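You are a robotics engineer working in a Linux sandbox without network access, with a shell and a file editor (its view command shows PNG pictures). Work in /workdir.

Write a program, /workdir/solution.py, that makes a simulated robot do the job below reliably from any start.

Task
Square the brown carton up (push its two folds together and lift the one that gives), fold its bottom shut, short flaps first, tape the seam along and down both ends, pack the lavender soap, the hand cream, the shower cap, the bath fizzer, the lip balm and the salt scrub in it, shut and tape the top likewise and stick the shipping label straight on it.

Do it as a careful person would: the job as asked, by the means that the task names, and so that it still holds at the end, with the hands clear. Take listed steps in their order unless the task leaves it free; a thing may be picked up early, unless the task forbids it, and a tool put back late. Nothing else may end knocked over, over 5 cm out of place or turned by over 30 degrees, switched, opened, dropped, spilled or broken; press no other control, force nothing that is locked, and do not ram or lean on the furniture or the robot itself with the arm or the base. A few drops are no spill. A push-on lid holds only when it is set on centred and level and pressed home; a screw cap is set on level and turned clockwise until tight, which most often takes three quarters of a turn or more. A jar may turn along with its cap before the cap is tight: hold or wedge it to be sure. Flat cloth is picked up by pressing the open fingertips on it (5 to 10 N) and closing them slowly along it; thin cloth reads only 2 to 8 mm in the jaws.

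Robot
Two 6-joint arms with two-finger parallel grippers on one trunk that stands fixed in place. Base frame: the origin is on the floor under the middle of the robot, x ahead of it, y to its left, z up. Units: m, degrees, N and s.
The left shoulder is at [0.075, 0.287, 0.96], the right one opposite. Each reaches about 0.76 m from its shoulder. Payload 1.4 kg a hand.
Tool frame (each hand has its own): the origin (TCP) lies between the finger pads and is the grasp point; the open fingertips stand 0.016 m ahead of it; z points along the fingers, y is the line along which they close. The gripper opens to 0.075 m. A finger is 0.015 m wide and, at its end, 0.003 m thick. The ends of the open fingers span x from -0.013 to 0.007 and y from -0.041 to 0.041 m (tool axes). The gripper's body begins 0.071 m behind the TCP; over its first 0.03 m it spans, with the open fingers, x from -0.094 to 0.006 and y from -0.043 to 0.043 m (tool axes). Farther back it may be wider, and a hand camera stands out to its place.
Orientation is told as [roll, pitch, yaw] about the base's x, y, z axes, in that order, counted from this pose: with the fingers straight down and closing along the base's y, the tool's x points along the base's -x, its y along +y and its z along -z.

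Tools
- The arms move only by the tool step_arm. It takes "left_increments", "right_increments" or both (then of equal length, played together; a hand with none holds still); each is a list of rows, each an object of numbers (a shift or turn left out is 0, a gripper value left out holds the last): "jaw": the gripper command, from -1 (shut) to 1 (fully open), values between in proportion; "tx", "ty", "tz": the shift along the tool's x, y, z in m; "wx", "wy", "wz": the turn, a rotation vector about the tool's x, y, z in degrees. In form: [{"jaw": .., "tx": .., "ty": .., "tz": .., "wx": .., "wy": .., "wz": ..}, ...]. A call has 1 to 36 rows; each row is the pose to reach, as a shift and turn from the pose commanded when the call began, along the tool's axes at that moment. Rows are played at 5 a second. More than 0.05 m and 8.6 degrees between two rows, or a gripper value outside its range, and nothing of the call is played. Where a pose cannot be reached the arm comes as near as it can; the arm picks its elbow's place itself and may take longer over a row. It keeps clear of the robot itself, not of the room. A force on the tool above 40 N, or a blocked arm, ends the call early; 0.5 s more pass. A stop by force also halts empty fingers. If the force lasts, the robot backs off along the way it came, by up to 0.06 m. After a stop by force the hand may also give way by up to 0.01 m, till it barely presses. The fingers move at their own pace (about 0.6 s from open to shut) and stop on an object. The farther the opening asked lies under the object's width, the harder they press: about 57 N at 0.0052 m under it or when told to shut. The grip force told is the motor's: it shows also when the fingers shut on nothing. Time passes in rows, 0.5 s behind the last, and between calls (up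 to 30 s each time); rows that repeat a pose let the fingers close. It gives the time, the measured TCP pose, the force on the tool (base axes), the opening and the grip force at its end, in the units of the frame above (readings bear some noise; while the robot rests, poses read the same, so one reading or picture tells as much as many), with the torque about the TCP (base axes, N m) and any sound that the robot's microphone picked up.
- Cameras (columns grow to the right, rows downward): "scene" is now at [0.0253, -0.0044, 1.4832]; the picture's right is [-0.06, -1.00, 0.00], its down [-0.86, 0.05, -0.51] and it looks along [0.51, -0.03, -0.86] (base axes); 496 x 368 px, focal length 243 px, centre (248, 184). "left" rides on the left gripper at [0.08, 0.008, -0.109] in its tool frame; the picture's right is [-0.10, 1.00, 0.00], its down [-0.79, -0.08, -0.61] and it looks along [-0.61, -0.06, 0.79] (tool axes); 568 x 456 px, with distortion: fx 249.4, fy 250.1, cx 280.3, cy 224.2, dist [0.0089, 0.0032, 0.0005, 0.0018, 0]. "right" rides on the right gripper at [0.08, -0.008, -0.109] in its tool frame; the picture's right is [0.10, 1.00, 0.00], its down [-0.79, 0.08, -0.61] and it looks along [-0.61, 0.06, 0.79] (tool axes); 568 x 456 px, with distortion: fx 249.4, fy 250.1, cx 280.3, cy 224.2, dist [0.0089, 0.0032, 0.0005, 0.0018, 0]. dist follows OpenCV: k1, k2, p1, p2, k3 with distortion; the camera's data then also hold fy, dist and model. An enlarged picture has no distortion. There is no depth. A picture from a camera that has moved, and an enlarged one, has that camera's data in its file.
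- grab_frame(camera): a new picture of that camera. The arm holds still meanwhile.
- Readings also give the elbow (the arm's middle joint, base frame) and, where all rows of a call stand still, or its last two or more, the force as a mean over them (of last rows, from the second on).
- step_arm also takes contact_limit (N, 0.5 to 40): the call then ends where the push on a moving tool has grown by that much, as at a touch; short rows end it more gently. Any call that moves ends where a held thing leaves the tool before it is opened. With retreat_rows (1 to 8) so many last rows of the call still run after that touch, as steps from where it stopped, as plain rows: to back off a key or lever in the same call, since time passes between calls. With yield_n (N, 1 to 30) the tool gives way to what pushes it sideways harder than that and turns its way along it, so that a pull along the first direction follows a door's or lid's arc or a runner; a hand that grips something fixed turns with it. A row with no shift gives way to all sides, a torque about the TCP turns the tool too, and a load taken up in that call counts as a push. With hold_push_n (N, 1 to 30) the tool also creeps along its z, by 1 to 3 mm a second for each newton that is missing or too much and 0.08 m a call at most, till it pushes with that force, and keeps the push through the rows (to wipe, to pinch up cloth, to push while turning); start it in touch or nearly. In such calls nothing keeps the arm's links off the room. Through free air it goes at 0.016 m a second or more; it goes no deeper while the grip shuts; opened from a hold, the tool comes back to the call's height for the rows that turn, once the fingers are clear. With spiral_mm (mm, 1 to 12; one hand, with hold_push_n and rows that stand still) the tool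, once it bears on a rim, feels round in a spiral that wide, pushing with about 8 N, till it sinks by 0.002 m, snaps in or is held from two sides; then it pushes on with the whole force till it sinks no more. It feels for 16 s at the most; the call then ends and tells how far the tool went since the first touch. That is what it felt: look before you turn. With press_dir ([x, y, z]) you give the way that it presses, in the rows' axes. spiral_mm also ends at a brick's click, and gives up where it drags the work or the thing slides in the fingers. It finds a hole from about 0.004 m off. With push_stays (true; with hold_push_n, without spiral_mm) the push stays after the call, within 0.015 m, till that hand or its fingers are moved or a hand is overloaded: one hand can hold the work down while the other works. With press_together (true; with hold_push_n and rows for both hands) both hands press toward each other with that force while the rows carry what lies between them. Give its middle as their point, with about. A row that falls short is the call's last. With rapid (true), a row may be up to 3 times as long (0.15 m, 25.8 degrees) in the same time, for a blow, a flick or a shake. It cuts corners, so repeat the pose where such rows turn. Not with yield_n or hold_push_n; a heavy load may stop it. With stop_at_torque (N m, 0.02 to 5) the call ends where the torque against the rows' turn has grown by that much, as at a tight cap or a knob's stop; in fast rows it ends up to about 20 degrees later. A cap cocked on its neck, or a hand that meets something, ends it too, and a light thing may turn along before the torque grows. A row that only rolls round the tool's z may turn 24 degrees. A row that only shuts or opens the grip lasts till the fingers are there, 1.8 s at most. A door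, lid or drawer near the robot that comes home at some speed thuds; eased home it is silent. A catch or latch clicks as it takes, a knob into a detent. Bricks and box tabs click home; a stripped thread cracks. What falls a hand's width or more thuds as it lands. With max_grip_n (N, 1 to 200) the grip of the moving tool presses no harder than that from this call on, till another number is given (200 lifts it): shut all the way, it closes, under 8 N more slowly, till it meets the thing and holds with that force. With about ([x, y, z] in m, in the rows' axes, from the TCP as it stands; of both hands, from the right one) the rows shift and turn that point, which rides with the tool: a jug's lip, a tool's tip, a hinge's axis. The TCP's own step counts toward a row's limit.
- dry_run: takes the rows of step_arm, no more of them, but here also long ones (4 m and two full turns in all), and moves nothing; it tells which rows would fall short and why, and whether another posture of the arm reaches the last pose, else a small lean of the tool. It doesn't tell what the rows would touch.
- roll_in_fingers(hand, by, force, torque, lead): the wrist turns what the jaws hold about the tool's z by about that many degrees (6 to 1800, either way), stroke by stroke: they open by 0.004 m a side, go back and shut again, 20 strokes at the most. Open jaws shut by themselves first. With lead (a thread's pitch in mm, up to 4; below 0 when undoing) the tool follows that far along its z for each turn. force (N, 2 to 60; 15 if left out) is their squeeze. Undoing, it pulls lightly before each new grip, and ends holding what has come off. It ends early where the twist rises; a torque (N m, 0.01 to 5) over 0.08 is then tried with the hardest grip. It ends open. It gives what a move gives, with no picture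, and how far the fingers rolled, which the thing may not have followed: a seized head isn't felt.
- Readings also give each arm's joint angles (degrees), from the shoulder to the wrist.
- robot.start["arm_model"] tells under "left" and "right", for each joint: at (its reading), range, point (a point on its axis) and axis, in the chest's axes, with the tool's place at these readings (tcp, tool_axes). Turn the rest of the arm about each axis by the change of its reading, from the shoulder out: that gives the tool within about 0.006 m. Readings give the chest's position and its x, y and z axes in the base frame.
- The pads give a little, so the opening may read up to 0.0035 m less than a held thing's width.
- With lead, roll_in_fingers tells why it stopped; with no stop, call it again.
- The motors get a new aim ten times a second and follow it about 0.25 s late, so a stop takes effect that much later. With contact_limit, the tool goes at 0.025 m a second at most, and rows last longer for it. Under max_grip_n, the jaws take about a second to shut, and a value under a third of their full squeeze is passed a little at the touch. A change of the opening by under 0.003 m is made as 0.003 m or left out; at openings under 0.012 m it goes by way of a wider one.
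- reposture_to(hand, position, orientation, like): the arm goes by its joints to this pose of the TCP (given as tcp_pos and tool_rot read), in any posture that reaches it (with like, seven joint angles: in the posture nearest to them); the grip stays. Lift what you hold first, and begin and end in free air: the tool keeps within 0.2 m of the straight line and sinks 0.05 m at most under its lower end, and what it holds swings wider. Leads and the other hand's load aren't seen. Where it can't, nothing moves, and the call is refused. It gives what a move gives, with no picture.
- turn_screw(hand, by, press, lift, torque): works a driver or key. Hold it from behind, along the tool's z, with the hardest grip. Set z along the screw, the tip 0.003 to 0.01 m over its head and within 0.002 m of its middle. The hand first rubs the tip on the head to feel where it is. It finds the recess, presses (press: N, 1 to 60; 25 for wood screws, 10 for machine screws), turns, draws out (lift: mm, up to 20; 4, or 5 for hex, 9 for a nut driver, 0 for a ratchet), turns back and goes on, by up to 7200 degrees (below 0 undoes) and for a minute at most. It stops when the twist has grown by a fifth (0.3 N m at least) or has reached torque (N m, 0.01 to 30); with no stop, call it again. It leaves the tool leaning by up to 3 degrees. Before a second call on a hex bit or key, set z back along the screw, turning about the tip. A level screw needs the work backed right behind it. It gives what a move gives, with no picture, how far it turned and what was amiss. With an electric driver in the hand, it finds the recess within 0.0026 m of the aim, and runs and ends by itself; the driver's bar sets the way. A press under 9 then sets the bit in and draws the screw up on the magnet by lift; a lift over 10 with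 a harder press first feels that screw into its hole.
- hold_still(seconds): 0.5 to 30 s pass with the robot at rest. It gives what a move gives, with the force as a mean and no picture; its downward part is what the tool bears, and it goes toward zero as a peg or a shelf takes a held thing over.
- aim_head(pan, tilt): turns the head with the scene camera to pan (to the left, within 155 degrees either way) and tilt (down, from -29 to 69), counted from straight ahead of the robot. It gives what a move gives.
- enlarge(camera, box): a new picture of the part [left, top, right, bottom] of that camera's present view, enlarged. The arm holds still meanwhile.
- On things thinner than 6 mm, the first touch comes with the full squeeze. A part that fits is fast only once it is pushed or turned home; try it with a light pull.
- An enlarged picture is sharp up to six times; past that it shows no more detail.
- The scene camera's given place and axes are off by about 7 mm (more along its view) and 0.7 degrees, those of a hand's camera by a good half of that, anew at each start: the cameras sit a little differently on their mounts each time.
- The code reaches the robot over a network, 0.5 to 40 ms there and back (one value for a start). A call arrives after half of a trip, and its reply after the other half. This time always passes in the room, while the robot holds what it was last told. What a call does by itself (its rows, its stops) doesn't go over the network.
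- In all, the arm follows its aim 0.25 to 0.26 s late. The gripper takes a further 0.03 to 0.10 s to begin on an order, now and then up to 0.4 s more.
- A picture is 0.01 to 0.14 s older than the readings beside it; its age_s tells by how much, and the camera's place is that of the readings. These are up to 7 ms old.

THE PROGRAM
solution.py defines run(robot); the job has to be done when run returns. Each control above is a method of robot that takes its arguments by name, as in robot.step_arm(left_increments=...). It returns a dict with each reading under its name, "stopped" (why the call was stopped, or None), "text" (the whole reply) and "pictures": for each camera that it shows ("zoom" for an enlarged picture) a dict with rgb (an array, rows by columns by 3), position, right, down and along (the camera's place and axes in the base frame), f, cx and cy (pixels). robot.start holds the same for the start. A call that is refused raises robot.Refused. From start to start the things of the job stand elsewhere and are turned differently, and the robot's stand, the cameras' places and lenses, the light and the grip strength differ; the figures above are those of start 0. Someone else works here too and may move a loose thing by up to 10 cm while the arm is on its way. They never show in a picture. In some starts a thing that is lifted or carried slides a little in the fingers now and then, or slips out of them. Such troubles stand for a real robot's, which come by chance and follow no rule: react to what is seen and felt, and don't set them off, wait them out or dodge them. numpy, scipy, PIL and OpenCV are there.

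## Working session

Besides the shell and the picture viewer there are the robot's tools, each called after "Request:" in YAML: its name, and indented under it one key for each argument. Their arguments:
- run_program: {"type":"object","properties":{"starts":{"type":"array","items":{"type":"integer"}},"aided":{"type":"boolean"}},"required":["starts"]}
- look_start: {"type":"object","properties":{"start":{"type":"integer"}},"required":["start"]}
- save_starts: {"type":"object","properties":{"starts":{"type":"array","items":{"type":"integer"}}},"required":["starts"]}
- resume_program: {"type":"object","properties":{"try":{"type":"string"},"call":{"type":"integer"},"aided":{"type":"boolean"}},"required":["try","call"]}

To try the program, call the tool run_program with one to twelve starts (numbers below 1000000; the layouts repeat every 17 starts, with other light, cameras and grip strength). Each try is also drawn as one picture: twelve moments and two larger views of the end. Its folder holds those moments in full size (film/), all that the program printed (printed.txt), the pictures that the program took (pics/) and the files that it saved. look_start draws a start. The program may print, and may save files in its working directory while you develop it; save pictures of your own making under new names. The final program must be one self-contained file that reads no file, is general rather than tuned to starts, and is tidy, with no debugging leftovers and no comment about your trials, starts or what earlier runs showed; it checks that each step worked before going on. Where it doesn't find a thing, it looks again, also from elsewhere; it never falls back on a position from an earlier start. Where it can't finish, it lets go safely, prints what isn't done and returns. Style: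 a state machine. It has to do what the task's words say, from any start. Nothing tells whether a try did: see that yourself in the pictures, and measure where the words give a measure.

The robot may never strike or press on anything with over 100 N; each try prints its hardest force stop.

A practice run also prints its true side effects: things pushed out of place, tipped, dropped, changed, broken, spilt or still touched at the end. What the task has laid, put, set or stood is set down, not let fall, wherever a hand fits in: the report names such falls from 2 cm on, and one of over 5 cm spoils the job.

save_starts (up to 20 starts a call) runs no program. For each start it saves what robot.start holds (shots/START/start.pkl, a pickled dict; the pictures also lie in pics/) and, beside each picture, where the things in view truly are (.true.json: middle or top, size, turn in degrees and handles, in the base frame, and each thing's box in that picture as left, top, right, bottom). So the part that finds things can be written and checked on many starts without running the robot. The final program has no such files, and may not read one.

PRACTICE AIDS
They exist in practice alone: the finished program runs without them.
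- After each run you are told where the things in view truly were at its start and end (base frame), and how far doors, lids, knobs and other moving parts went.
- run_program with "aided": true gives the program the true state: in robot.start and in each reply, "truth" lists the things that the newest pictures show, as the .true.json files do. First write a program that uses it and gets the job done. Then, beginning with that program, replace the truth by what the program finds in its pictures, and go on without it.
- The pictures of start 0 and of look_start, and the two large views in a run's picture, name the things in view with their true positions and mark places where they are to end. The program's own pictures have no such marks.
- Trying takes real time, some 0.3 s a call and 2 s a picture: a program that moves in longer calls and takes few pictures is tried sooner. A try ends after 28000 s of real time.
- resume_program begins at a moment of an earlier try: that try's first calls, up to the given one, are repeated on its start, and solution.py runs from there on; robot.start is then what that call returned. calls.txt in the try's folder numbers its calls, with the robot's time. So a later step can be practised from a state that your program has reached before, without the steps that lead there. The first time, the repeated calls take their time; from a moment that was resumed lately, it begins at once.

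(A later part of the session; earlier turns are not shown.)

```bash
cd /workdir/src; cat f_fit.py g_shapes.py h_bench.py
```

```text
class Solid:
    """A box or an upright cylinder between two corners: points on its edges, the edges' directions, and its faces."""

    def __init__(self, lo, hi, round=False, step=0.009, frame=np.eye(4)):
        middle, half, self.box = (V(*lo) + V(*hi)) / 2, (V(*hi) - V(*lo)) / 2, (frame, lo, hi)
        if round:
            a = np.linspace(0, 360, int(6.3 * half[0] / step) + 6, endpoint=False)
            out = np.c_[cos(a), sin(a), 0 * a]
            P, D = np.r_[out + Z, out - Z], np.tile(np.cross(Z, out), (2, 1))
            N = np.r_[out, [Z, -Z]]
        else:
            counts = np.rint(2 * half / step).astype(int)
            rows = [(np.roll([(2 * i + 1) / n - 1, a, b], k), np.eye(3)[k]) for k, n in enumerate(counts) for i in range(n) for a in (-1, 1) for b in (-1, 1)]
            (P, D), N = np.array(rows).transpose(1, 0, 2), np.r_[np.eye(3), -np.eye(3)]
        self.points, self.along, self.normals = at(frame, middle + P * half), D @ frame[:3, :3].T, N @ frame[:3, :3].T
        self.offsets = self.normals @ at(frame, middle) + np.linalg.norm(N * half, axis=1) - 0.0006

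    def above(self, z):
        """Leaves out the edges up to a height."""
        self.points, self.along = (a[self.points[:, 2] > z] for a in (self.points, self.along))
        return self

    def hides(self, eye, P):
        """Which points lie in or behind it."""
        gap_to_face, rate = self.offsets - self.normals @ eye, (P - eye) @ self.normals.T + 1e-12
        enter = np.where(rate < 0, gap_to_face / rate, 0).max(1)
        return enter < np.minimum(np.where(rate > 0, gap_to_face / rate, 1).min(1), 1)


class Shape:
    """A thing made of solids. frames(x) places them for rows x of its measures, which begin with x, y and heading.

    Its size is about its radius; the paint, if it has a telling one, is a hue and the least saturation."""

    def __init__(self, solids, size, paint=None, frames=None, z=TABLE):
        self.solids, self.size, self.paint, self.z = solids, size, paint, z
        self.frames = frames or (lambda x: np.repeat(flat(*x.T[:3], z + x[:, 3:].sum(1))[:, None], len(solids), 1))
        self.count = sum(len(s.points) for s in solids)

    def points(self, x, keep=None):
        parts = np.split(np.ones(self.count, bool) if keep is None else keep, np.cumsum([len(s.points) for s in self.solids])[:-1])
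        frames = self.frames(x).transpose(1, 0, 3, 2)
        return (np.concatenate([s.points[k] @ F[:, :3, :3] + F[:, 3:, :3] for s, k, F in zip(self.solids, parts, frames)], 1),
                np.concatenate([s.along[k] @ F[:, :3, :3] for s, k, F in zip(self.solids, parts, frames)], 1))

    def middle(self, x):
        return self.points(x[None])[0][0].mean(0)

    def blocks(self, x):
        return [block(F @ s.box[0], *s.box[1:]) for s, F in zip(self.solids, self.frames(x[None])[0])]

    def hides(self, x, eye, P):
        return np.any([s.hides(at(inv(F), eye), at(inv(F), P)) for s, F in zip(self.solids, self.frames(x[None])[0])], 0)

    def visible(self, view, x, others=()):
        """The points that show past the arms and the other things; with None for these, all that face the camera."""
        P = self.points(x[None])[0][0]
        keep = ~np.any([shape.hides(y, view.eye, P) for shape, y in [(self, x), *(others or ())]], 0)
        if others is not None:
            keep[keep] = view.shows(P[keep])
        return keep

    def agreement(self, view, rows, keep, blur):
        P, along = self.points(rows, keep)
        edges = view.match(P, along, blur).mean(1)
        if self.paint is None:
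            return edges
        return 0.75 * edges + 0.5 * np.minimum(view.tinted(P + 0.15 * (P.mean(1, keepdims=True) - P), self.paint, blur).mean(1), 0.5)

    def scores(self, views, rows, x, blur, others=(), most=400):
        """For rows of measures near x: the sum of the agreement of the points that show; and how many these are."""
        total, count = np.zeros(len(rows)), 0
        for view in views:
            keep = self.visible(view, x, others)
            shown = keep.sum()
            if shown:
                keep[np.random.default_rng(0).permutation(np.flatnonzero(keep))[most:]] = False
                total += shown * np.concatenate([self.agreement(view, rows[k:k + 500], keep, blur) for k in range(0, len(rows), 500)])
            count += shown
        return total, count

    def rate(self, views, x, others=()):
        """How much speaks for the measures x, their mean agreement with the pictures, and the number of points that show."""
        total, count = self.scores(views, x[None], x, 0.0012, others, self.count)
        return total[0] - 0.15 * count, total[0] / max(count, 1), count

    def refine(self, views, x, spread, others=(), blur=0.006):
        """Draws measures round x again and again, each time closer about the best ones."""
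        rng, centre, width = np.random.default_rng(0), x, spread
        for blur in np.geomspace(blur, 0.001, 9):
            rows = x + width * rng.normal(size=(60 + 25 * np.count_nonzero(spread), len(x)))
            total, count = self.scores(views, rows, x, blur, others, 300)
            total -= 0.15 * (((rows - centre) / (spread + 1e-9)) ** 2).sum(1)
            best = rows[np.argsort(-total)[:len(rows) // 12]]
            x, width = best.mean(0), 0.7 * best.std(0) + 0.35 * width
        return x

    def search(self, views, x, reach, spread=(), others=(), tries=4):
        """The best fit within the reach (x, y, heading) of x; the spread is that of its further measures."""
        step = 0.012 * min(1, self.size / 0.06) * V(1, 1, 70 / self.size)
        xs, ys, turns = (np.arange(-int(r / s), int(r / s) + 1) * s for r, s in zip(reach, step))
        moves, middle = np.stack(np.meshgrid(xs, ys, 0), -1).reshape(-1, 3), self.middle(x)
        if self.paint and len(moves) > 200:
            moves = moves[np.argsort(-sum(view.tinted(middle + moves, self.paint, self.size / 2) for view in views))[:200]]
        groups, wide = [], max(reach[:2]) > 0.05
        for group in np.array_split(turns, 1 + int(reach[2] / 15)):
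            rows = x + np.pad((moves[:, None] + group[:, None] * Z).reshape(-1, 3), ((0, 0), (0, len(x) - 3)))
            total, count = self.scores(views, rows, np.r_[x[:2], x[2] + group.mean(), x[3:]], step[0] / 2, None if wide else others, 130)
            groups.append((rows, total / max(count, 1)))
        (rows, total), found = map(np.concatenate, zip(*groups)), []
        for _ in range(min(tries, len(rows))):
            best = rows[total.argmax()]
            total[np.all(np.abs(rows - best)[:, :3] < 1.6 * step, 1)] = -np.inf
            found.append(self.refine(views, best, np.r_[0.6 * step * (V(*reach) > 0), spread, np.zeros(len(x))][:len(x)], others, step[0] / 2))
        return max(found, key=lambda y: self.rate(views, y, others)[0])


LYING, STANDING, SIDEWAYS, UPRIGHT = range(4)


def carton_frames(way, x):
    """Frames of the walls and flaps. The measures: x, y, heading, the angle between the walls, the four flaps at the upper
    (or near) end, and the four at the other. A lying carton's frame is in the middle of its lowest wall."""
    angle, zero = x[:, 3], np.zeros(len(x))
    side = HALF[1] * cos(angle), HALF[1] * sin(angle)
    if way == LYING:
        B = flat(zero, -side[0], 0, CARD + side[1]) @ pose(R=np.column_stack([Y, -Z, -X]))
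    else:
        B = {STANDING: pose(Z * (WALL / 2 + FLAP)), SIDEWAYS: pose(Z * (HALF[0] + CARD), spin(1, 90)), UPRIGHT: pose(Z * (RIM - WALL / 2))}[way]
    walls = [flat(HALF[0], 0, angle - 90, 0), flat(*side, 90, 0), flat(-HALF[0], 0, angle + 90, 0), flat(-side[0], -side[1], 270, 0)]
    walls = (flat(*x.T[:3]) @ B)[:, None] @ np.stack(walls, 1)
    hinges = np.tile(np.eye(4), (len(x), 8, 1, 1))
    hinges[:, :, :3, :3] = np.repeat([np.eye(3), spin(0, 180)], 4, 0) @ spin(1, -x[:, 4:])
    hinges[:, :, 0, 3], hinges[:, :, 2, 3] = CARD / 2, np.outer([1, -1], [SHORT_WALL / 2, WALL / 2] * 2).ravel()
    return np.concatenate([walls, np.tile(walls, (1, 2, 1, 1)) @ hinges], 1)


SHORT_WALL = 0.094
SHUT_BELOW = V(90, 0, 0, 0, 0, 90, 90, 90, 90)
PANELS = [Solid((0, -w, -h / 2), (CARD, w, h / 2), step=0.011) for w, h in [(HALF[1], SHORT_WALL), (HALF[0], WALL)] * 2]
PANELS += [Solid((-CARD / 2, -w, 0), (CARD / 2, w, FLAP), step=0.011).above(0.001) for w in [HALF[1] - 0.004, HALF[0] - 0.0005] * 4]
CARTON = [Shape(PANELS, 0.22 if way == LYING else 0.15, frames=lambda x, way=way: carton_frames(way, x)) for way in range(4)]

# The gun's frame lies in the middle of its roller, with x from the handle to the nose and y toward the roll.
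ROLLER, ROLL, GUN_HALF = 0.012, V(-0.1035, 0.0595, 0), 0.029
GUN = Shape([Solid((-0.157, 0.006, -0.024), (-0.05, 0.113, 0.0245), True, 0.006), Solid((-0.1415, 0.0215, 0), (-0.0655, 0.0975, 0.026), True, 0.006),
             Solid((-0.292, 0.0225, -0.014), (-0.163, 0.0415, 0.015), step=0.005), Solid((-0.0115, -0.0115, -0.025), (0.0115, 0.0115, 0.025), True, 0.006)],
            0.2, (355, 0.28), z=TABLE + GUN_HALF)
FEEDER = Shape([Solid((-0.023, -0.059, 0), (0.082, 0.059, 0.074)), Solid((-0.0575, -0.0385, 0.075), (0.057, 0.0385, 0.0765), step=0.006)], 0.08)
TRAY = Shape([Solid((-0.11, -0.135, 0), (0.11, 0.135, 0.01))], 0.15)
TRAY_FLOOR = TABLE + 0.004
LEAFLET = Shape([Solid((0, -0.21, 0), (0.002, 0.21, 0.297), step=0.012, frame=pose(R=spin(1, 30)))], 0.2)


# --------------------------------------------------- the things on the table

class Thing:
    """Something on the table: its shape, and its measures x as last seen or as expected.

    Until it has been found, x is the middle of the range (x, y, heading) in which it is sought."""
    spread, sure = (), 0.7

    def __init__(self, name, shape, x, reach):
        self.name, self.shape, self.x, self.range = name, shape, V(*x), (V(*x), reach)

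    @property
    def frame(self):
        return self.shape.frames(self.x[None])[0, 0]

    def blocks(self):
        return self.shape.blocks(self.x)

    def guesses(self):
        return [(self.shape, self.x)]

    def search(self, views, reach, others, tries):
        return self.shape.search(views, self.x, V(*reach) * (1, 1, self.range[1][2] > 0), self.spread, others, tries)


class Gun(Thing):
    def blocks(self):
        return super().blocks() + [block(self.frame, (-0.165, -0.012, -GUN_HALF), (0.012, 0.045, GUN_HALF))]


class Carton(Thing):
    sure = 0.55

    def __init__(self):
        super().__init__('carton', CARTON[LYING], (0.4, 0.15, 0, 2, *[0] * 8), (0.18, 0.22, 38))
        self.before, self.taped = [], set()     # other guesses; the ways in which it stands with tape on top

    way = property(lambda self: CARTON.index(self.shape))
    frame = property(lambda self: flat(*self.x[:3]))
    angle = property(lambda self: self.x[3])
    flaps = property(lambda self: self.x[4:8])
    rim = property(lambda self: RIM if self.way == UPRIGHT else WALL + FLAP)

    @property
    def spread(self):
        if self.way == LYING:
            return (1, *[1] * 8) if self.angle < 8 else (6, *[3] * 8)
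        if self.way in self.taped:
            return (2 * (self.way == STANDING), *[0] * 4, *[2 * (self.way == STANDING)] * 4)
        return {STANDING: (4, *[7] * 4, *[2] * 4), SIDEWAYS: (0, *[0] * 4, *[3] * 4), UPRIGHT: (0, *[7] * 4, *[0] * 4)}[self.way]

    def expect(self, way=None, frame=None, angle=None, flaps=None):
        """Notes what a step should have made of the carton; what it was till then stays a guess."""
        self.before, self.x = self.guesses(), self.x.copy()
        if way is not None:
            if way == UPRIGHT and self.way != UPRIGHT:
                self.x[3:] = SHUT_BELOW
            self.shape = CARTON[way]
        if frame is not None:
            self.x[:3] = spot_of(frame)
        if angle is not None:
            self.x[3] = angle
        for which, deg in (flaps or {}).items():
            self.x[4 + which] = deg

    def guesses(self):
        return [(self.shape, self.x)] + self.before

    def search(self, views, reach, others, tries):
        """The walls first; then each upper flap is tried at all angles."""
        x = super().search(views, reach, others, tries)
        if self.way in {STANDING, UPRIGHT} - self.taped:
            for k in (4 + RIGHT, 4 + LEFT, 4 + NEAR, 4 + FAR):
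                rows = np.tile(x, (36, 1))
                rows[1:, k] = np.arange(-9, 96, 3)
                x = max(rows, key=lambda y: self.shape.rate(views, y, others)[0] - min(abs(y[k] - self.x[k]) / 8, 4))
            x = self.shape.refine(views, x, np.r_[0.002, 0.002, 1, V(*self.spread) / 4], others, 0.002)
        return x

    def squared(self, wall):
        """Its frame once it has been pushed square while one long wall is held."""
        return self.frame @ pose(HALF[1] * (1 if wall == LEFT else -1) * V(cos(self.angle), sin(self.angle) - 1, 0))


class Good(Thing):
    """One of the things to pack. It fits a grip in so many ways. Its slot is x, y, z in the carton, where it is
    held ahead of its middle by a tool with a pitch."""

    def __init__(self, name, paint, size, ways, slot, ahead, pitch):
        self.size, self.ways, self.slot, self.ahead, self.pitch = V(*size), ways, V(*slot), ahead, pitch
        self.corners = np.array([[x, y, z] for x in (-1, 1) for y in (-1, 1) for z in (-1, 1)]) * self.size / 2
        shape = Shape([Solid(-self.size / 2, self.size / 2, ways > 4, 0.004)], size[0] / 2 + 0.005, paint, z=TRAY_FLOOR + size[2] / 2)
        super().__init__(name, shape, (0.4, -0.3, 0), (0.22, 0.22, 180 / ways * (ways <= 4)))


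# The camera has room in the carton only while the fingers are in its far half; at the near end it stays outside, over the flap.
GOODS = [('lavender soap', (270, 0.17), (0.075, 0.048, 0.028), 2, (-0.004, -0.028, 0), 0.022, 10),
         ('hand cream', (345, 0.15), (0.1, 0.032, 0.03), 2, (0.025, 0.034, 0), 0.008, 18),
         ('shower cap', (220, 0.22), (0.06, 0.045, 0.026), 2, (0.072, -0.028, 0), -0.012, 38),
         ('bath fizzer', (18, 0.6), (0.042, 0.042, 0.036), 4, (-0.075, -0.03, 0), 0, -5),
         ('lip balm', (118, 0.12), (0.04, 0.04, 0.02), 24, (0.008, -0.026, 0.028), 0, 5),
         ('salt scrub', (177, 0.2), (0.048, 0.048, 0.036), 24, (-0.068, 0.028, 0), 0, -5)]


class Bench(Arms):
    """The arms and eyes with what these have found. The list of things leaves out what is held or packed."""

    def __init__(self, robot):
        super().__init__(robot)
        self.eyes, self.things, self.edge = Eyes(self), [], None
        self.carton, self.goods = Carton(), [Good(*good) for good in GOODS]
        self.gun = Gun('tape gun', GUN, (0.55, 0.45, 0), (0.2, 0.25, 35))
        self.feeder = Thing('label feeder', FEEDER, (0.57, 0.3, 0), (0.2, 0.25, 35))
        self.tray = Thing('tray', TRAY, (0.43, -0.3, 0), (0.18, 0.18, 90))
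        self.leaflet = Thing('leaflet', LEAFLET, (0.76, 0.05, 0), (0.18, 0.2, 20))

    def boxes(self, *but):
        return [b for thing in self.things if thing not in but for b in thing.blocks()]

    def inside_table(self, P):
        """How far points lie within the part of the table that is known to be there."""
        return np.minimum(P[..., 0] - self.edge[0], self.edge[1] - P[..., 1])

    def survey(self):
        """Finds all that has not been found yet."""
        for thing in (self.gun, self.feeder, self.carton, self.tray, self.leaflet, *sorted(self.goods, key=lambda good: -good.size.prod())):
            if thing not in self.things:
                if thing in self.goods:
                    thing.range[0][:2] = self.tray.x[:2]
                self.find(thing)
        view, across = self.eyes.head(V(0.3, 0, TABLE), 1), np.linspace(-0.3, 0.4, 60)
        nearest = min(thing.shape.points(thing.x[None])[0][0, :, 0].min() for thing in self.things)
        xs = np.arange(0.15, nearest + 0.01, 0.002)
        lines = np.stack(np.broadcast_arrays(xs[:, None], across, TABLE), -1)
        seen = view.match(lines, Y, 0.005).mean(1) > 0.5
        self.edge = V(xs[seen].max() if seen.any() else nearest, at(self.gun.frame, ROLL)[1] + 0.075)
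        log('   edge', self.edge, nearest)  # dev

    def close_up(self, thing, margin=0.035):
        return self.eyes.head(thing.shape.middle(thing.x), thing.shape.size + margin)

    def fit(self, thing, views, reach, tries=1):
        """Sets a thing's measures by the best of its guesses; gives their agreement with the views, or None if too little shows."""
        others = [(t.shape, t.x) for t in self.things if t not in (thing, self.tray, self.leaflet)]
        kept, fits = thing.guesses()[0], []
        for thing.shape, thing.x in thing.guesses():
            x = thing.search(views, reach, others, tries)
            fits.append((*thing.shape.rate(views, x, others), thing.shape, x))
        _, mean, count, *best = max(fits, key=lambda fit: fit[0])
        self.report(thing, fits, views)  # dev
        if count < 0.1 * thing.shape.count + 10:
            thing.shape, thing.x = kept
            return None
        thing.shape, thing.x = best if mean > 0.6 * thing.sure else kept
        return mean

    def look(self, thing, hand=None, hidden=False):
        """Measures a thing anew, with the head or a hand's camera: near where it should be, and if need be farther off."""
        views = [self.eyes.hand(hand) if hand else self.close_up(thing)]
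        guess, mean = (thing.shape, thing.x), self.fit(thing, views, (0.013, 0.013, 6))
        if mean is None and hidden:
            return
        if mean is None or mean < thing.sure:
            near, (thing.shape, thing.x) = (thing.shape, thing.x), guess
            views.append(self.close_up(thing, 0.12))
            far = self.fit(thing, views, (0.11, 0.11, max(25, thing.range[1][2] * (thing in self.goods))), 4)
            if far is None or far < 0.6 * thing.sure:
                raise Trouble(f'the {thing.name} is not seen where it should be')
            if mean and near[0].rate(views, near[1])[0] > thing.shape.rate(views, thing.x)[0]:
                thing.shape, thing.x = near
        thing.before = []

    def confirm(self, thing, hand=None, slack=0.008):
        """Looks whether a thing is still where the arm has gone for it; gives the little that it is off."""
        before = thing.frame
        self.look(thing, hand, hidden=hand is None)
        if np.any(gap(before, thing.frame) > (slack, 700 * slack)):
            raise Trouble(f'the {thing.name} has moved')
        return thing.frame @ inv(before)

    def find(self, thing):
        """Seeks a thing all over its range, first with the head, then with a hand's camera from elsewhere."""
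        (x, reach), views = thing.range, []
        middle, h = V(*x[:2], TABLE), 'left' if x[1] > 0 else 'right'
        for k in range(3):
            views.append(self.eyes.head(middle, reach[0] + thing.shape.size) if k == 0 else self.look_from(h, middle, 60 * k - 90))
            thing.x = np.r_[x[:3], thing.x[3:]]
            self.fit(thing, views[::-1], reach, 8)
            if (self.fit(thing, views[1:] + [self.close_up(thing)], (0.025, 0.025, 8), 3) or 0) > thing.sure - 0.1 - 0.05 * k:
                self.things += [thing] * (thing not in self.things)
                return
        raise Trouble(f'the {thing.name} is not to be found')

    def look_from(self, h, point, bearing):
        """A picture of a point from a hand's camera that looks along a bearing."""
        mount = self.eyes.mount[h]
        sight = POSTURES @ mount[:3, 2]
        options = [[pose(point - R @ at(mount, 0.4 * Z), R)] for R in POSTURES]
        best = choose(self, h, options, [ON_TABLE + self.carton.blocks()], 0.075, cost=1 - sight @ unit([cos(bearing), sin(bearing), -1.5]))
        self.travel(h, options[best][0], ON_TABLE)
        view = self.eyes.hand(h)
        self.travel(h, PARK[h], ON_TABLE)
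        return view

    def take(self, h, thing, load, home):
        """Notes that a hand holds a thing, and from which pose of the tool."""
        self.things.remove(thing)
        self.load[h], load.thing, load.home = load, thing, home

    def put_back(self, h):
        """Sets down what a hand holds."""
        T, thing = self.load[h].home, self.load[h].thing
        self.travel(h, shifted(T, 0.04 * Z))
        self.follow({h: [shifted(T, 0.02 * Z), shifted(T, 0.008 * Z)]}, v=0.05)
        self.load[h], self.bias[h] = EMPTY, np.zeros(6)
        self.move({h: T}, v=0.03, rest=1)
        self.things.append(thing)
        self.grip(h, self.width(h) + 0.025, max_grip_n=200)
        self.move({h: shifted(T, 0.07 * Z)}, v=0.08)

    def let_go(self, h):
        """Frees a hand from the carton, or from what has slipped from it."""
        load = self.load[h]
        if load is not EMPTY and (not load.thing or self.width(h) < 0.008):
            if self.width(h) > 0.0015:
                self.touch(h, -0.12 * Z, 6, 0.007)
            self.things += [load.thing] * bool(load.thing)
            self.load[h] = EMPTY
        self.relax(h)
        if self.load[h] is EMPTY and self.last[h + '_finger_force'] > 3 and self.width(h) > 0.0015:
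            self.grip(h, self.width(h) + 0.015, max_grip_n=200)
        P, r = self.body(h)
        if clearance(P[None], r, self.boxes())[0] < 0.03:
            self.back_off(h)

    def back_off(self, h):
        """Draws a hand back and up, the way that is most open."""
        T, hand = self.aim[h], np.r_[hand_balls(self.width(h)), self.load[h].balls]
        ways = [unit(up * Z - T[:3, 2] + 0.7 * side) for up in (0, 0.7, 2, 6) for side in (0 * X, -X, X, -Y, Y)]
        options = [[shifted(T, d * way) for d in (0.02, 0.06)] for way in ways]
        self.move({h: options[choose(self, h, options, [self.carton.blocks()], other=self.body(OTHER[h]), hand=hand)]}, v=0.06)

    def clear_away(self, h):
        if self.load[h].thing:
            self.put_back(h)
        self.travel(h, PARK[h])

    def review(self):
        for thing in list(self.things):
            try:
                self.look(thing)
            except Trouble:
                self.find(thing)

    def stand_back(self, *hands):
        for h in hands:
            self.travel(h, ASIDE[h])
```

```bash
cd /workdir/src; cat k_tape.py n_label.py o_job.py
```

```text
# ------------------------------------------------------------------ taping

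GUN_BALLS = np.array([(0, 0, z, 0.016) for z in (-0.015, 0.015)] + [(-0.04, 0.025, 0, 0.03)] + [(x, 0.032, 0, 0.02) for x in (-0.21, -0.245, -0.275)]
                     + [(*ROLL + 0.027 * V(cos(a), sin(a), 0), 0.032) for a in range(0, 360, 60)])
TO_TAPE, TO_TURN = (pose([x, 0.032, -0.003], spin(2, roll) @ DOWN) for x, roll in ((-0.18, 180), (-0.235, 0)))   # grips on the handle
LEG = 0.045                # how far the tape goes down each end


def gun_load(grasp):
    T = inv(grasp)
    return Load(np.c_[at(T, GUN_BALLS[:, :3]), GUN_BALLS[:, 3]], 0.42, at(T, [-0.11, 0.045, 0]), T[:3, 3])


def gun_place(g):
    """Where the gun can lie for both grips: the wrist does not turn far enough for the taping grip where it is kept."""
    home, hand = np.r_[at(g.gun.frame, ROLL)[:2], -55], hand_balls(0.05)
    tools = [('left', [pose(GUN_HALF * Z - ROLL) @ grasp], hand) for grasp in (TO_TAPE, TO_TURN)]
    body = GUN.points(V(0, 0, 0)[None])[0][0, ::6] - ROLL - TABLE * Z
    body = body[body[:, 0] > -0.06]

    def cost(rows):
        return crowding(g, g.gun, flat(*rows.T), body, tools, 0.04) + (((rows - home) / (0.3, 0.2, 80)) ** 2).sum(1)

    return flat(*cheapest(cost, home, (0.04, 0.03, 10))[0]) @ pose(GUN_HALF * Z - ROLL)


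def take_gun(g, grasp):
    g.travel('left', shifted(g.gun.frame @ grasp, 0.07 * Z), width=0.05)
    g.confirm(g.gun, 'left', 0.02)
    T = g.gun.frame @ grasp
    g.follow({'left': [shifted(T, 0.035 * Z), T]}, v=0.06)
    g.settle('left')
    g.grip('left', 0, rows=5)
    g.show('gun', ['left'], F=g.gun.frame)  # dev
    if not 0.012 < g.width('left') < 0.026:
        raise Trouble('the tape gun is not between the fingers')
    g.take('left', g.gun, gun_load(grasp), T)
    g.move({'left': shifted(T, 0.04 * Z)}, v=0.06)


def move_gun(g, goal):
    take_gun(g, TO_TURN)
    g.gun.x, g.load['left'].home = spot_of(goal), goal @ TO_TURN
    g.put_back('left')


def gun_pose(S, x, z, tilt):
    """The left tool with the gun over the seam and its roller at x, z; with no tilt the gun points straight down."""
    return S @ pose([x, 0, z], spin(1, tilt) @ np.column_stack([-Z, -X, Y])) @ TO_TAPE


def closing_place(g, rim):
    """Where the carton is best stood to be folded shut and taped."""
    near, O = V(0.39, 0.02, 32), pose()
    gun = np.r_[hand_balls(0.02), gun_load(TO_TAPE).balls]
    tools = [('left', [gun_pose(O, x, rim + z, tilt)], gun) for x, z, tilt in ((-0.145, -LEG, 0), (-0.11, 0.02, 0), (0.13, -LEG, 62), (0.16, -LEG, 33))]
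    tools += [('left', [bar(O, rim, up)], hand_balls(0)) for up in (0, 0.05)]
    body = Solid((-0.115, -0.08, 0), (0.115, 0.08, 0.075), step=0.025).points

    def cost(rows):
        return crowding(g, g.carton, flat(*rows.T), body, tools) + (((rows - near) / (0.07, 0.1, 14)) ** 2).sum(1)

    return flat(*cheapest(cost, near, (0.025, 0.035, 5))[0])


class Roller:
    """Leads the gun's roller over the faces of the carton; places are (x, z, tilt) in the carton's frame."""

    def __init__(self, g):
        self.g, self.S, self.free = g, g.carton.frame, np.zeros(6)

    def hover(self, *places):
        self.g.forget('left')
        self.g.bias['left'] = self.free
        self.g.move({'left': [gun_pose(self.S, *p) for p in places]}, v=0.05, w=25)
        self.g.settle('left', near=0.003)
        self.free = self.g.bias['left']
        self.g.show(('hover', places[-1]), F=self.g.carton.frame)  # dev

    def roll(self, places, normal, force, pull=1.0):
        g, n, ahead = self.g, self.S[:3, :3] @ V(normal[0], 0, normal[1]), self.S[:3, :3] @ V(normal[1], 0, -normal[0])
        for p in places:
            g.push['left'], g.drag['left'] = -force * n, pull * ahead
            g.follow({'left': gun_pose(self.S, *p)}, v=0.08, w=25, most=5)
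            g.show(np.round(p, 3), F=self.g.carton.frame)  # dev
            if abs(ahead @ g.error('left')) > 0.016:
                self.hover(*[p + off * V(*normal, 0) for off in (0.012, 0.002)])
                if abs(ahead @ g.error('left')) > 0.016:
                    raise Trouble('the roller is caught')

    def land(self, place, normal, force):
        """Presses on a face and takes the place where it is felt for the true one."""
        for share in (0.5, 1, 1):
            self.roll([place], normal, share * force, 0)
        n = self.S[:3, :3] @ V(normal[0], 0, normal[1])
        off = n @ self.g.error('left')
        if abs(off) > 0.018:
            raise Trouble('the roller does not meet the carton')
        self.S, self.g.bias['left'] = shifted(self.S, -off * n), self.free


def tape(g):
    """Lays tape up the near end, along the seam and down the far end, and cuts it."""
    rim, gun = g.carton.rim, Roller(g)
    end, top, low = HALF[0] + CARD + ROLLER, rim + CARD + ROLLER, rim + CARD - LEG - 0.005
    options = [[shifted(gun_pose(gun.S, -end - 0.022, low + up, 0), y * gun.S[:3, 1])] for y in (0.05, 0.035, 0.02, 0) for up in (0.02, 0.05)]
    g.travel('left', options[choose(g, 'left', options, hand=np.r_[hand_balls(0.02), g.load['left'].balls], cost=np.linspace(0, 0.5, 8))][0])
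    gun.hover((-end - 0.018, low, 0))
    gun.land((-end, low, 0), (-1, 0), 4)
    g.snap(at(gun.S, Z * rim))  # dev
    gun.roll([(-end, z, 0) for z in ((low + rim) / 2 - 0.008, rim - 0.018)], (-1, 0), 4)
    gun.roll([(-end, rim - 0.006, 0)], (-1, 0), 2.5)
    gun.hover((-end + 0.003, top, 0), (-0.108, top + 0.002, 0), (-0.092, top, 0))
    gun.land((-0.09, top - 0.001, 0), (0, 1), 4)
    gun.roll([(-0.076, top, 0)], (0, 1), 6, 0)
    g.snap(at(gun.S, Z * rim))  # dev
    step_aside(g)
    gun.roll([(x, top, a) for x, a in ((-0.04, 8), (-0.01, 19), (0.02, 30), (0.05, 42), (0.075, 52), (0.098, 62))], (0, 1), 6)
    gun.roll([(0.106, top, 62)], (0, 1), 2.5)
    gun.hover((end + 0.002, top - 0.003, 62), (end + 0.004, rim - 0.016, 62))
    gun.land((end, rim - 0.016, 62), (1, 0), 3)
    low = rim + CARD - LEG
    gun.roll([(end, z, 62) for z in (rim - 0.03, low, low)], (1, 0), 3)
    g.snap(at(gun.S, Z * rim))  # dev
    g.heard = ''
    for out, tilt in ((0.002, 50), (0.005, 40), (0.008, 33), (0.012, 26)):
        if 'snap' not in g.heard:
            gun.roll([(end + out, low, tilt)], (1, 0), 3)
    gun.hover((end + 0.035, low, 26), (end + 0.04, rim + 0.05, 35))
    if 'snap' not in g.heard:
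        gun.hover((end, rim + 0.09, 15))


def tape_holds(g):
    """Whether a strip, redder than the card beside it, runs down the near end and all along the seam."""
    S, top, view = g.carton.frame, g.carton.rim + CARD, g.close_up(g.carton)
    line = np.array([(x, 0, top) for x in np.linspace(-0.095, 0.095, 12)] + [(-HALF[0] - CARD, 0, top - down) for down in (0.012, 0.024)])
    strip, left, right = (view.colour(at(S, line + y * Y)) for y in (0, 0.052, -0.052))
    red, _, blue = (2 * strip / (left + right)).T
    log('   tape', (blue / red).round(2), red.round(2))  # dev
    return np.sum((blue > 0.75 * red) | (red < 0.6)) < 2


def step_aside(g):
    """The right hand leaves the seam to the roller and holds the carton down beside it."""
    S, rim = g.carton.frame, g.carton.rim
    lane = [block(S, (-0.3, -GUN_HALF, rim + 0.02), (0.4, 0.1, 0.6)), block(S, (-0.115, -0.08, 0), (0.115, 0.08, rim))]
    now = g.aim['right'][:3, :3]
    options = [[tip(at(S, [0.01, -0.058, rim + 0.008]), R)] for R in POSTURES]
    T = options[choose(g, 'right', options, [lane], cost=(3 - (POSTURES * now).sum((1, 2))) / 2)][0]
    g.relax('right')
    g.move({'right': shifted(g.aim['right'], 0.025 * Z)}, v=0.06)
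    g.move({'right': shifted(T, 0.025 * Z)}, v=0.1, width={'right': 0})
    g.follow({'right': shifted(T, 0.006 * Z)}, v=0.05)
    g.push['right'] = -15 * Z
    g.follow({'right': [T, T]}, v=0.04)
# --------------------------------------------------------------- labelling

LABEL = V(0.057, 0.038)    # half its length and width; its frame has x from the free end to the end on the feeder
BITE = 0.016               # how much of it the fingers hold


def label_tool(x, z, pitch=36):
    """The left tool with one finger over and one under a label, its tips at x, z."""
    return tip([x, 0, z], axes([cos(pitch), 0, -sin(pitch)], y=Z))


def peel_label(g):
    """Pinches the label's free end and draws it off the feeder."""
    def path(pitch):
        F, T = g.feeder.frame @ pose(0.076 * Z), label_tool(BITE - LABEL[0], -0.002, pitch)
        return [F @ shifted(T, V(x, 0, z)) for x, z in ((-0.05, 0), (0, 0), (-0.005, 0.012), (-0.02, 0.03), (-0.05, 0.06), (-0.08, 0.1))]

    pitches = V(36, 30, 42)
    pitch = pitches[choose(g, 'left', [path(p) for p in pitches], width=0.026, cost=V(0, 0.1, 0.1), but=g.feeder)]
    g.travel('left', path(pitch)[0], width=0.026)
    g.confirm(g.feeder, 'left', 0.015)
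    way = path(pitch)
    g.settle('left')
    g.follow({'left': [blend(way[0], way[1], 0.6), way[1]]}, v=0.05)
    g.grip('left', 0, rows=5)
    g.show('label', ['left'], F=g.feeder.frame); g.snap(tip_of(way[1]), 4)  # dev
    g.move({'left': way[2:]}, v=0.05)
    g.snap(tip_of(way[-1]), 3)  # dev


def lay_label(g):
    """Sets the label's far end on the carton beside the seam, lays the rest down from there, and draws the fingers off."""
    P, free = g.carton.frame @ pose([0, 0.034, RIM + CARD]), 2 * LABEL[0] - BITE + 0.002
    way = [P @ label_tool(LABEL[0] - np.sqrt(free ** 2 - z * z), z) for z in (0.068, 0.05, 0.03, 0.015, 0.009)]
    g.travel('left', shifted(way[0], 0.04 * Z))
    g.follow({'left': [shifted(way[0], 0.02 * Z), way[0]]}, v=0.05)
    g.settle('left')
    g.snap(P[:3, 3], 3)  # dev
    g.follow({'left': way[1:]}, v=0.04)
    g.show('laid', ['left'], F=P); g.snap(P[:3, 3], 3)  # dev
    g.grip('left', 0.008)
    g.move({'left': [P @ label_tool(-0.07, 0.011), P @ label_tool(-0.095, 0.05)]}, v=0.04)
    g.snap(P[:3, 3], 3)  # dev


def rub_label(g):
    """Two fingertips of the left hand wipe the label down, from its far end."""
    P = g.carton.frame @ pose([0, 0.034, RIM + CARD])
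    for width in (0.016, 0.05):
        options = [[P @ tip([x, 0, 0], spin(2, way) @ leaning(0, pitch)) for x in (0.045, 0.015, -0.015, -0.05)] for way in (0, -20, -40) for pitch in (20, 30, 40)]
        path = options[choose(g, 'left', options, width=width, cost=np.repeat([0, 0.1, 0.3], 3))]
        g.travel('left', shifted(path[0], 0.025 * Z), width=width)
        g.follow({'left': shifted(path[0], 0.006 * Z)}, v=0.05)
        g.push['left'] = -6 * Z
        g.follow({'left': path[:1] + path}, v=0.04, most=4)
        g.show('rubbed', ['left'], F=P)  # dev
        g.relax('left')
        g.move({'left': shifted(g.aim['left'], 0.03 * Z)}, v=0.08)


# ----------------------------------------------------------------- the job

class Job:
    """A state machine. Each state does one step and checks it; the next one follows from what is seen and what has been done."""

    STEPS = {'calibrate': 'measuring the cameras and arms', 'survey': 'finding the things', 'lay_out': 'making room round the carton',
             'square': 'squaring the carton up', 'overbend': 'bending its walls square', 'stand': 'standing it on end',
             'ready_gun': 'laying the tape gun ready', 'near_flap': 'folding the first short flap', 'far_flap': 'folding the second short flap',
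             'right_flap': 'folding the first long flap', 'left_flap': 'folding the second long flap', 'tape': 'taping the seam',
             'tip_over': 'tipping the carton over', 'set_upright': 'setting it upright',
             'pack': 'packing', 'label': 'sticking the label on', 'tidy': 'putting the tape gun back'}
    TRIES = 4

    def __init__(self, g):
        self.g, self.done, self.failures = g, set(), dict.fromkeys(self.STEPS, 0)
        self.gun_home, self.slides = None, 0

    def state(self):
        g, carton, done = self.g, self.g.carton, self.done
        top = carton.way == UPRIGHT
        wanted = {'calibrate': 'calibrate' not in done, 'survey': 'survey' not in done}
        if carton.way == LYING:
            wanted |= {'lay_out': 'lay_out' not in done, 'square': carton.angle < 25, 'overbend': carton.angle < 68, 'stand': True}
        wanted |= {'ready_gun': self.gun_home is None, 'tip_over': carton.way == STANDING and carton.taped,
                   'set_upright': carton.way == SIDEWAYS, 'pack': top and g.goods}
        if carton.way not in carton.taped:
            wanted |= {name: (name, top) not in done for name in ('near_flap', 'far_flap', 'right_flap', 'left_flap', 'tape')}
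        wanted |= {'label': 'label' not in done, 'tidy': 'tidy' not in done}
        return next((name for name, needed in wanted.items() if needed), None)

    def run(self):
        while state := self.state():
            self.g.enter(self, state)  # dev
            try:
                getattr(self, state)()
            except (Trouble, self.g.robot.Refused) as trouble:
                print(f'Trouble with {self.STEPS[state]}: {trouble}')
                log('TROUBLE', state, trouble); self.g.show()  # dev
                self.failures[state] += 1
                if self.g.strict: return  # dev
                self.recover()
                if self.failures[state] >= self.TRIES:
                    print(f'Not done: {self.STEPS[state]}, and all that comes after it.')
                    return
        print('The job is done.')

    def recover(self):
        """Lets go, takes the hands out of the way and looks at everything anew."""
        g = self.g
        for step, *args in ((g.relax, *HANDS), (g.let_go, 'right'), (g.let_go, 'left'), (g.clear_away, 'right'), (g.clear_away, 'left'), (g.review,)):
            for _ in range(2):
                try:
                    step(*args)
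                    break
                except (Trouble, g.robot.Refused) as trouble:
                    print(f'Trouble while starting afresh: {trouble}')
                    log('TROUBLE recover', step.__name__, trouble)  # dev

    def see_carton(self):
        self.g.stand_back(*HANDS)
        self.g.look(self.g.carton)
        return self.g.carton

    def calibrate(self):
        self.g.eyes.calibrate()
        self.done.add('calibrate')

    def survey(self):
        self.g.survey()
        self.done.add('survey')

    def lay_out(self):
        g = self.g
        goal, cost = squaring_place(g)
        log('   lay out', g.carton.x[:3], best_shift(g), '->', goal, cost)  # dev
        if self.slides == 3 or best_shift(g)[1] < squaring_cost(g, goal[None])[0] + 0.25 * (1 + self.slides):
            self.done.add('lay_out')
            return
        self.slides += 1
        slide_flat(g, flat(*goal[:3]))
        g.look(g.carton)

    def square(self):
        g = self.g
        push_folds(g, best_shift(g)[0])
        g.look(g.carton)
        if g.carton.angle < 25:
            raise Trouble('the carton has not opened')

    def overbend(self):
        overbend(self.g)
        if self.see_carton().angle < 68:
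            raise Trouble('the carton has sprung back too far')

    def stand(self):
        stand_up(self.g, 'right', STANDING, closing_place(self.g, WALL + FLAP) @ pose(HALF[1] * cos(self.g.carton.angle) * X))
        if self.see_carton().way != STANDING:
            raise Trouble('the carton does not stand')

    def ready_gun(self):
        g = self.g
        home = g.gun.frame
        move_gun(g, gun_place(g))
        self.gun_home = home

    def folded(self, state, which, least):
        carton = self.see_carton()
        if carton.flaps[which] < least:
            raise Trouble('the flap has sprung back')
        self.done.add((state, carton.way == UPRIGHT))

    def near_flap(self):
        crease_short(self.g, NEAR, closing_place(self.g, self.g.carton.rim))
        self.folded('near_flap', NEAR, 45)

    def far_flap(self):
        crease_short(self.g, FAR, closing_place(self.g, self.g.carton.rim))
        self.folded('far_flap', FAR, 55)

    def right_flap(self):
        crease_first_long(self.g)
        self.folded('right_flap', RIGHT, 15)

    def left_flap(self):
        crease_second_long(self.g)
        self.folded('left_flap', LEFT, 15)

    def tape(self):
        g, carton, hand = self.g, self.g.carton, np.r_[hand_balls(0.02), gun_load(TO_TAPE).balls]
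        shut_long(g, swept('left', [gun_pose(carton.frame, x, carton.rim + z, 0) for x, z in ((-0.145, -LEG), (-0.125, 0.02), (-0.075, 0.015))], hand))
        take_gun(g, TO_TAPE)
        tape(g)
        g.relax('right')
        g.move({'right': shifted(g.aim['right'], 0.04 * Z)}, v=0.08)
        g.stand_back('right')
        g.put_back('left')
        carton.taped.add(carton.way)
        self.see_carton()
        if not tape_holds(g):
            carton.taped.remove(carton.way)
            raise Trouble('the tape does not hold the seam shut')

    def tip_over(self):
        g = self.g
        goal = tipping_place(g)
        for tilt in (0, 90):
            if tilt or np.any(gap(g.carton.frame, goal) > (0.02, 6)):
                carry(g, goal, tilt)
                self.see_carton()
        if g.carton.way == STANDING:
            raise Trouble('the carton has not tipped over')

    def set_upright(self):
        stand_up(self.g, 'left', UPRIGHT, packing_place(self.g))
        if self.see_carton().way != UPRIGHT:
            raise Trouble('the carton does not stand')

    def pack(self):
        pack(self.g, self.g.goods[0])
        if not self.g.goods:
            self.see_carton()

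    def label(self):
        g = self.g
        peel_label(g)
        g.look(g.carton)
        lay_label(g)
        rub_label(g)
        self.done.add('label')

    def tidy(self):
        g = self.g
        move_gun(g, self.gun_home)
        for h in HANDS:
            g.travel(h, PARK[h])
        self.done.add('tidy')
```

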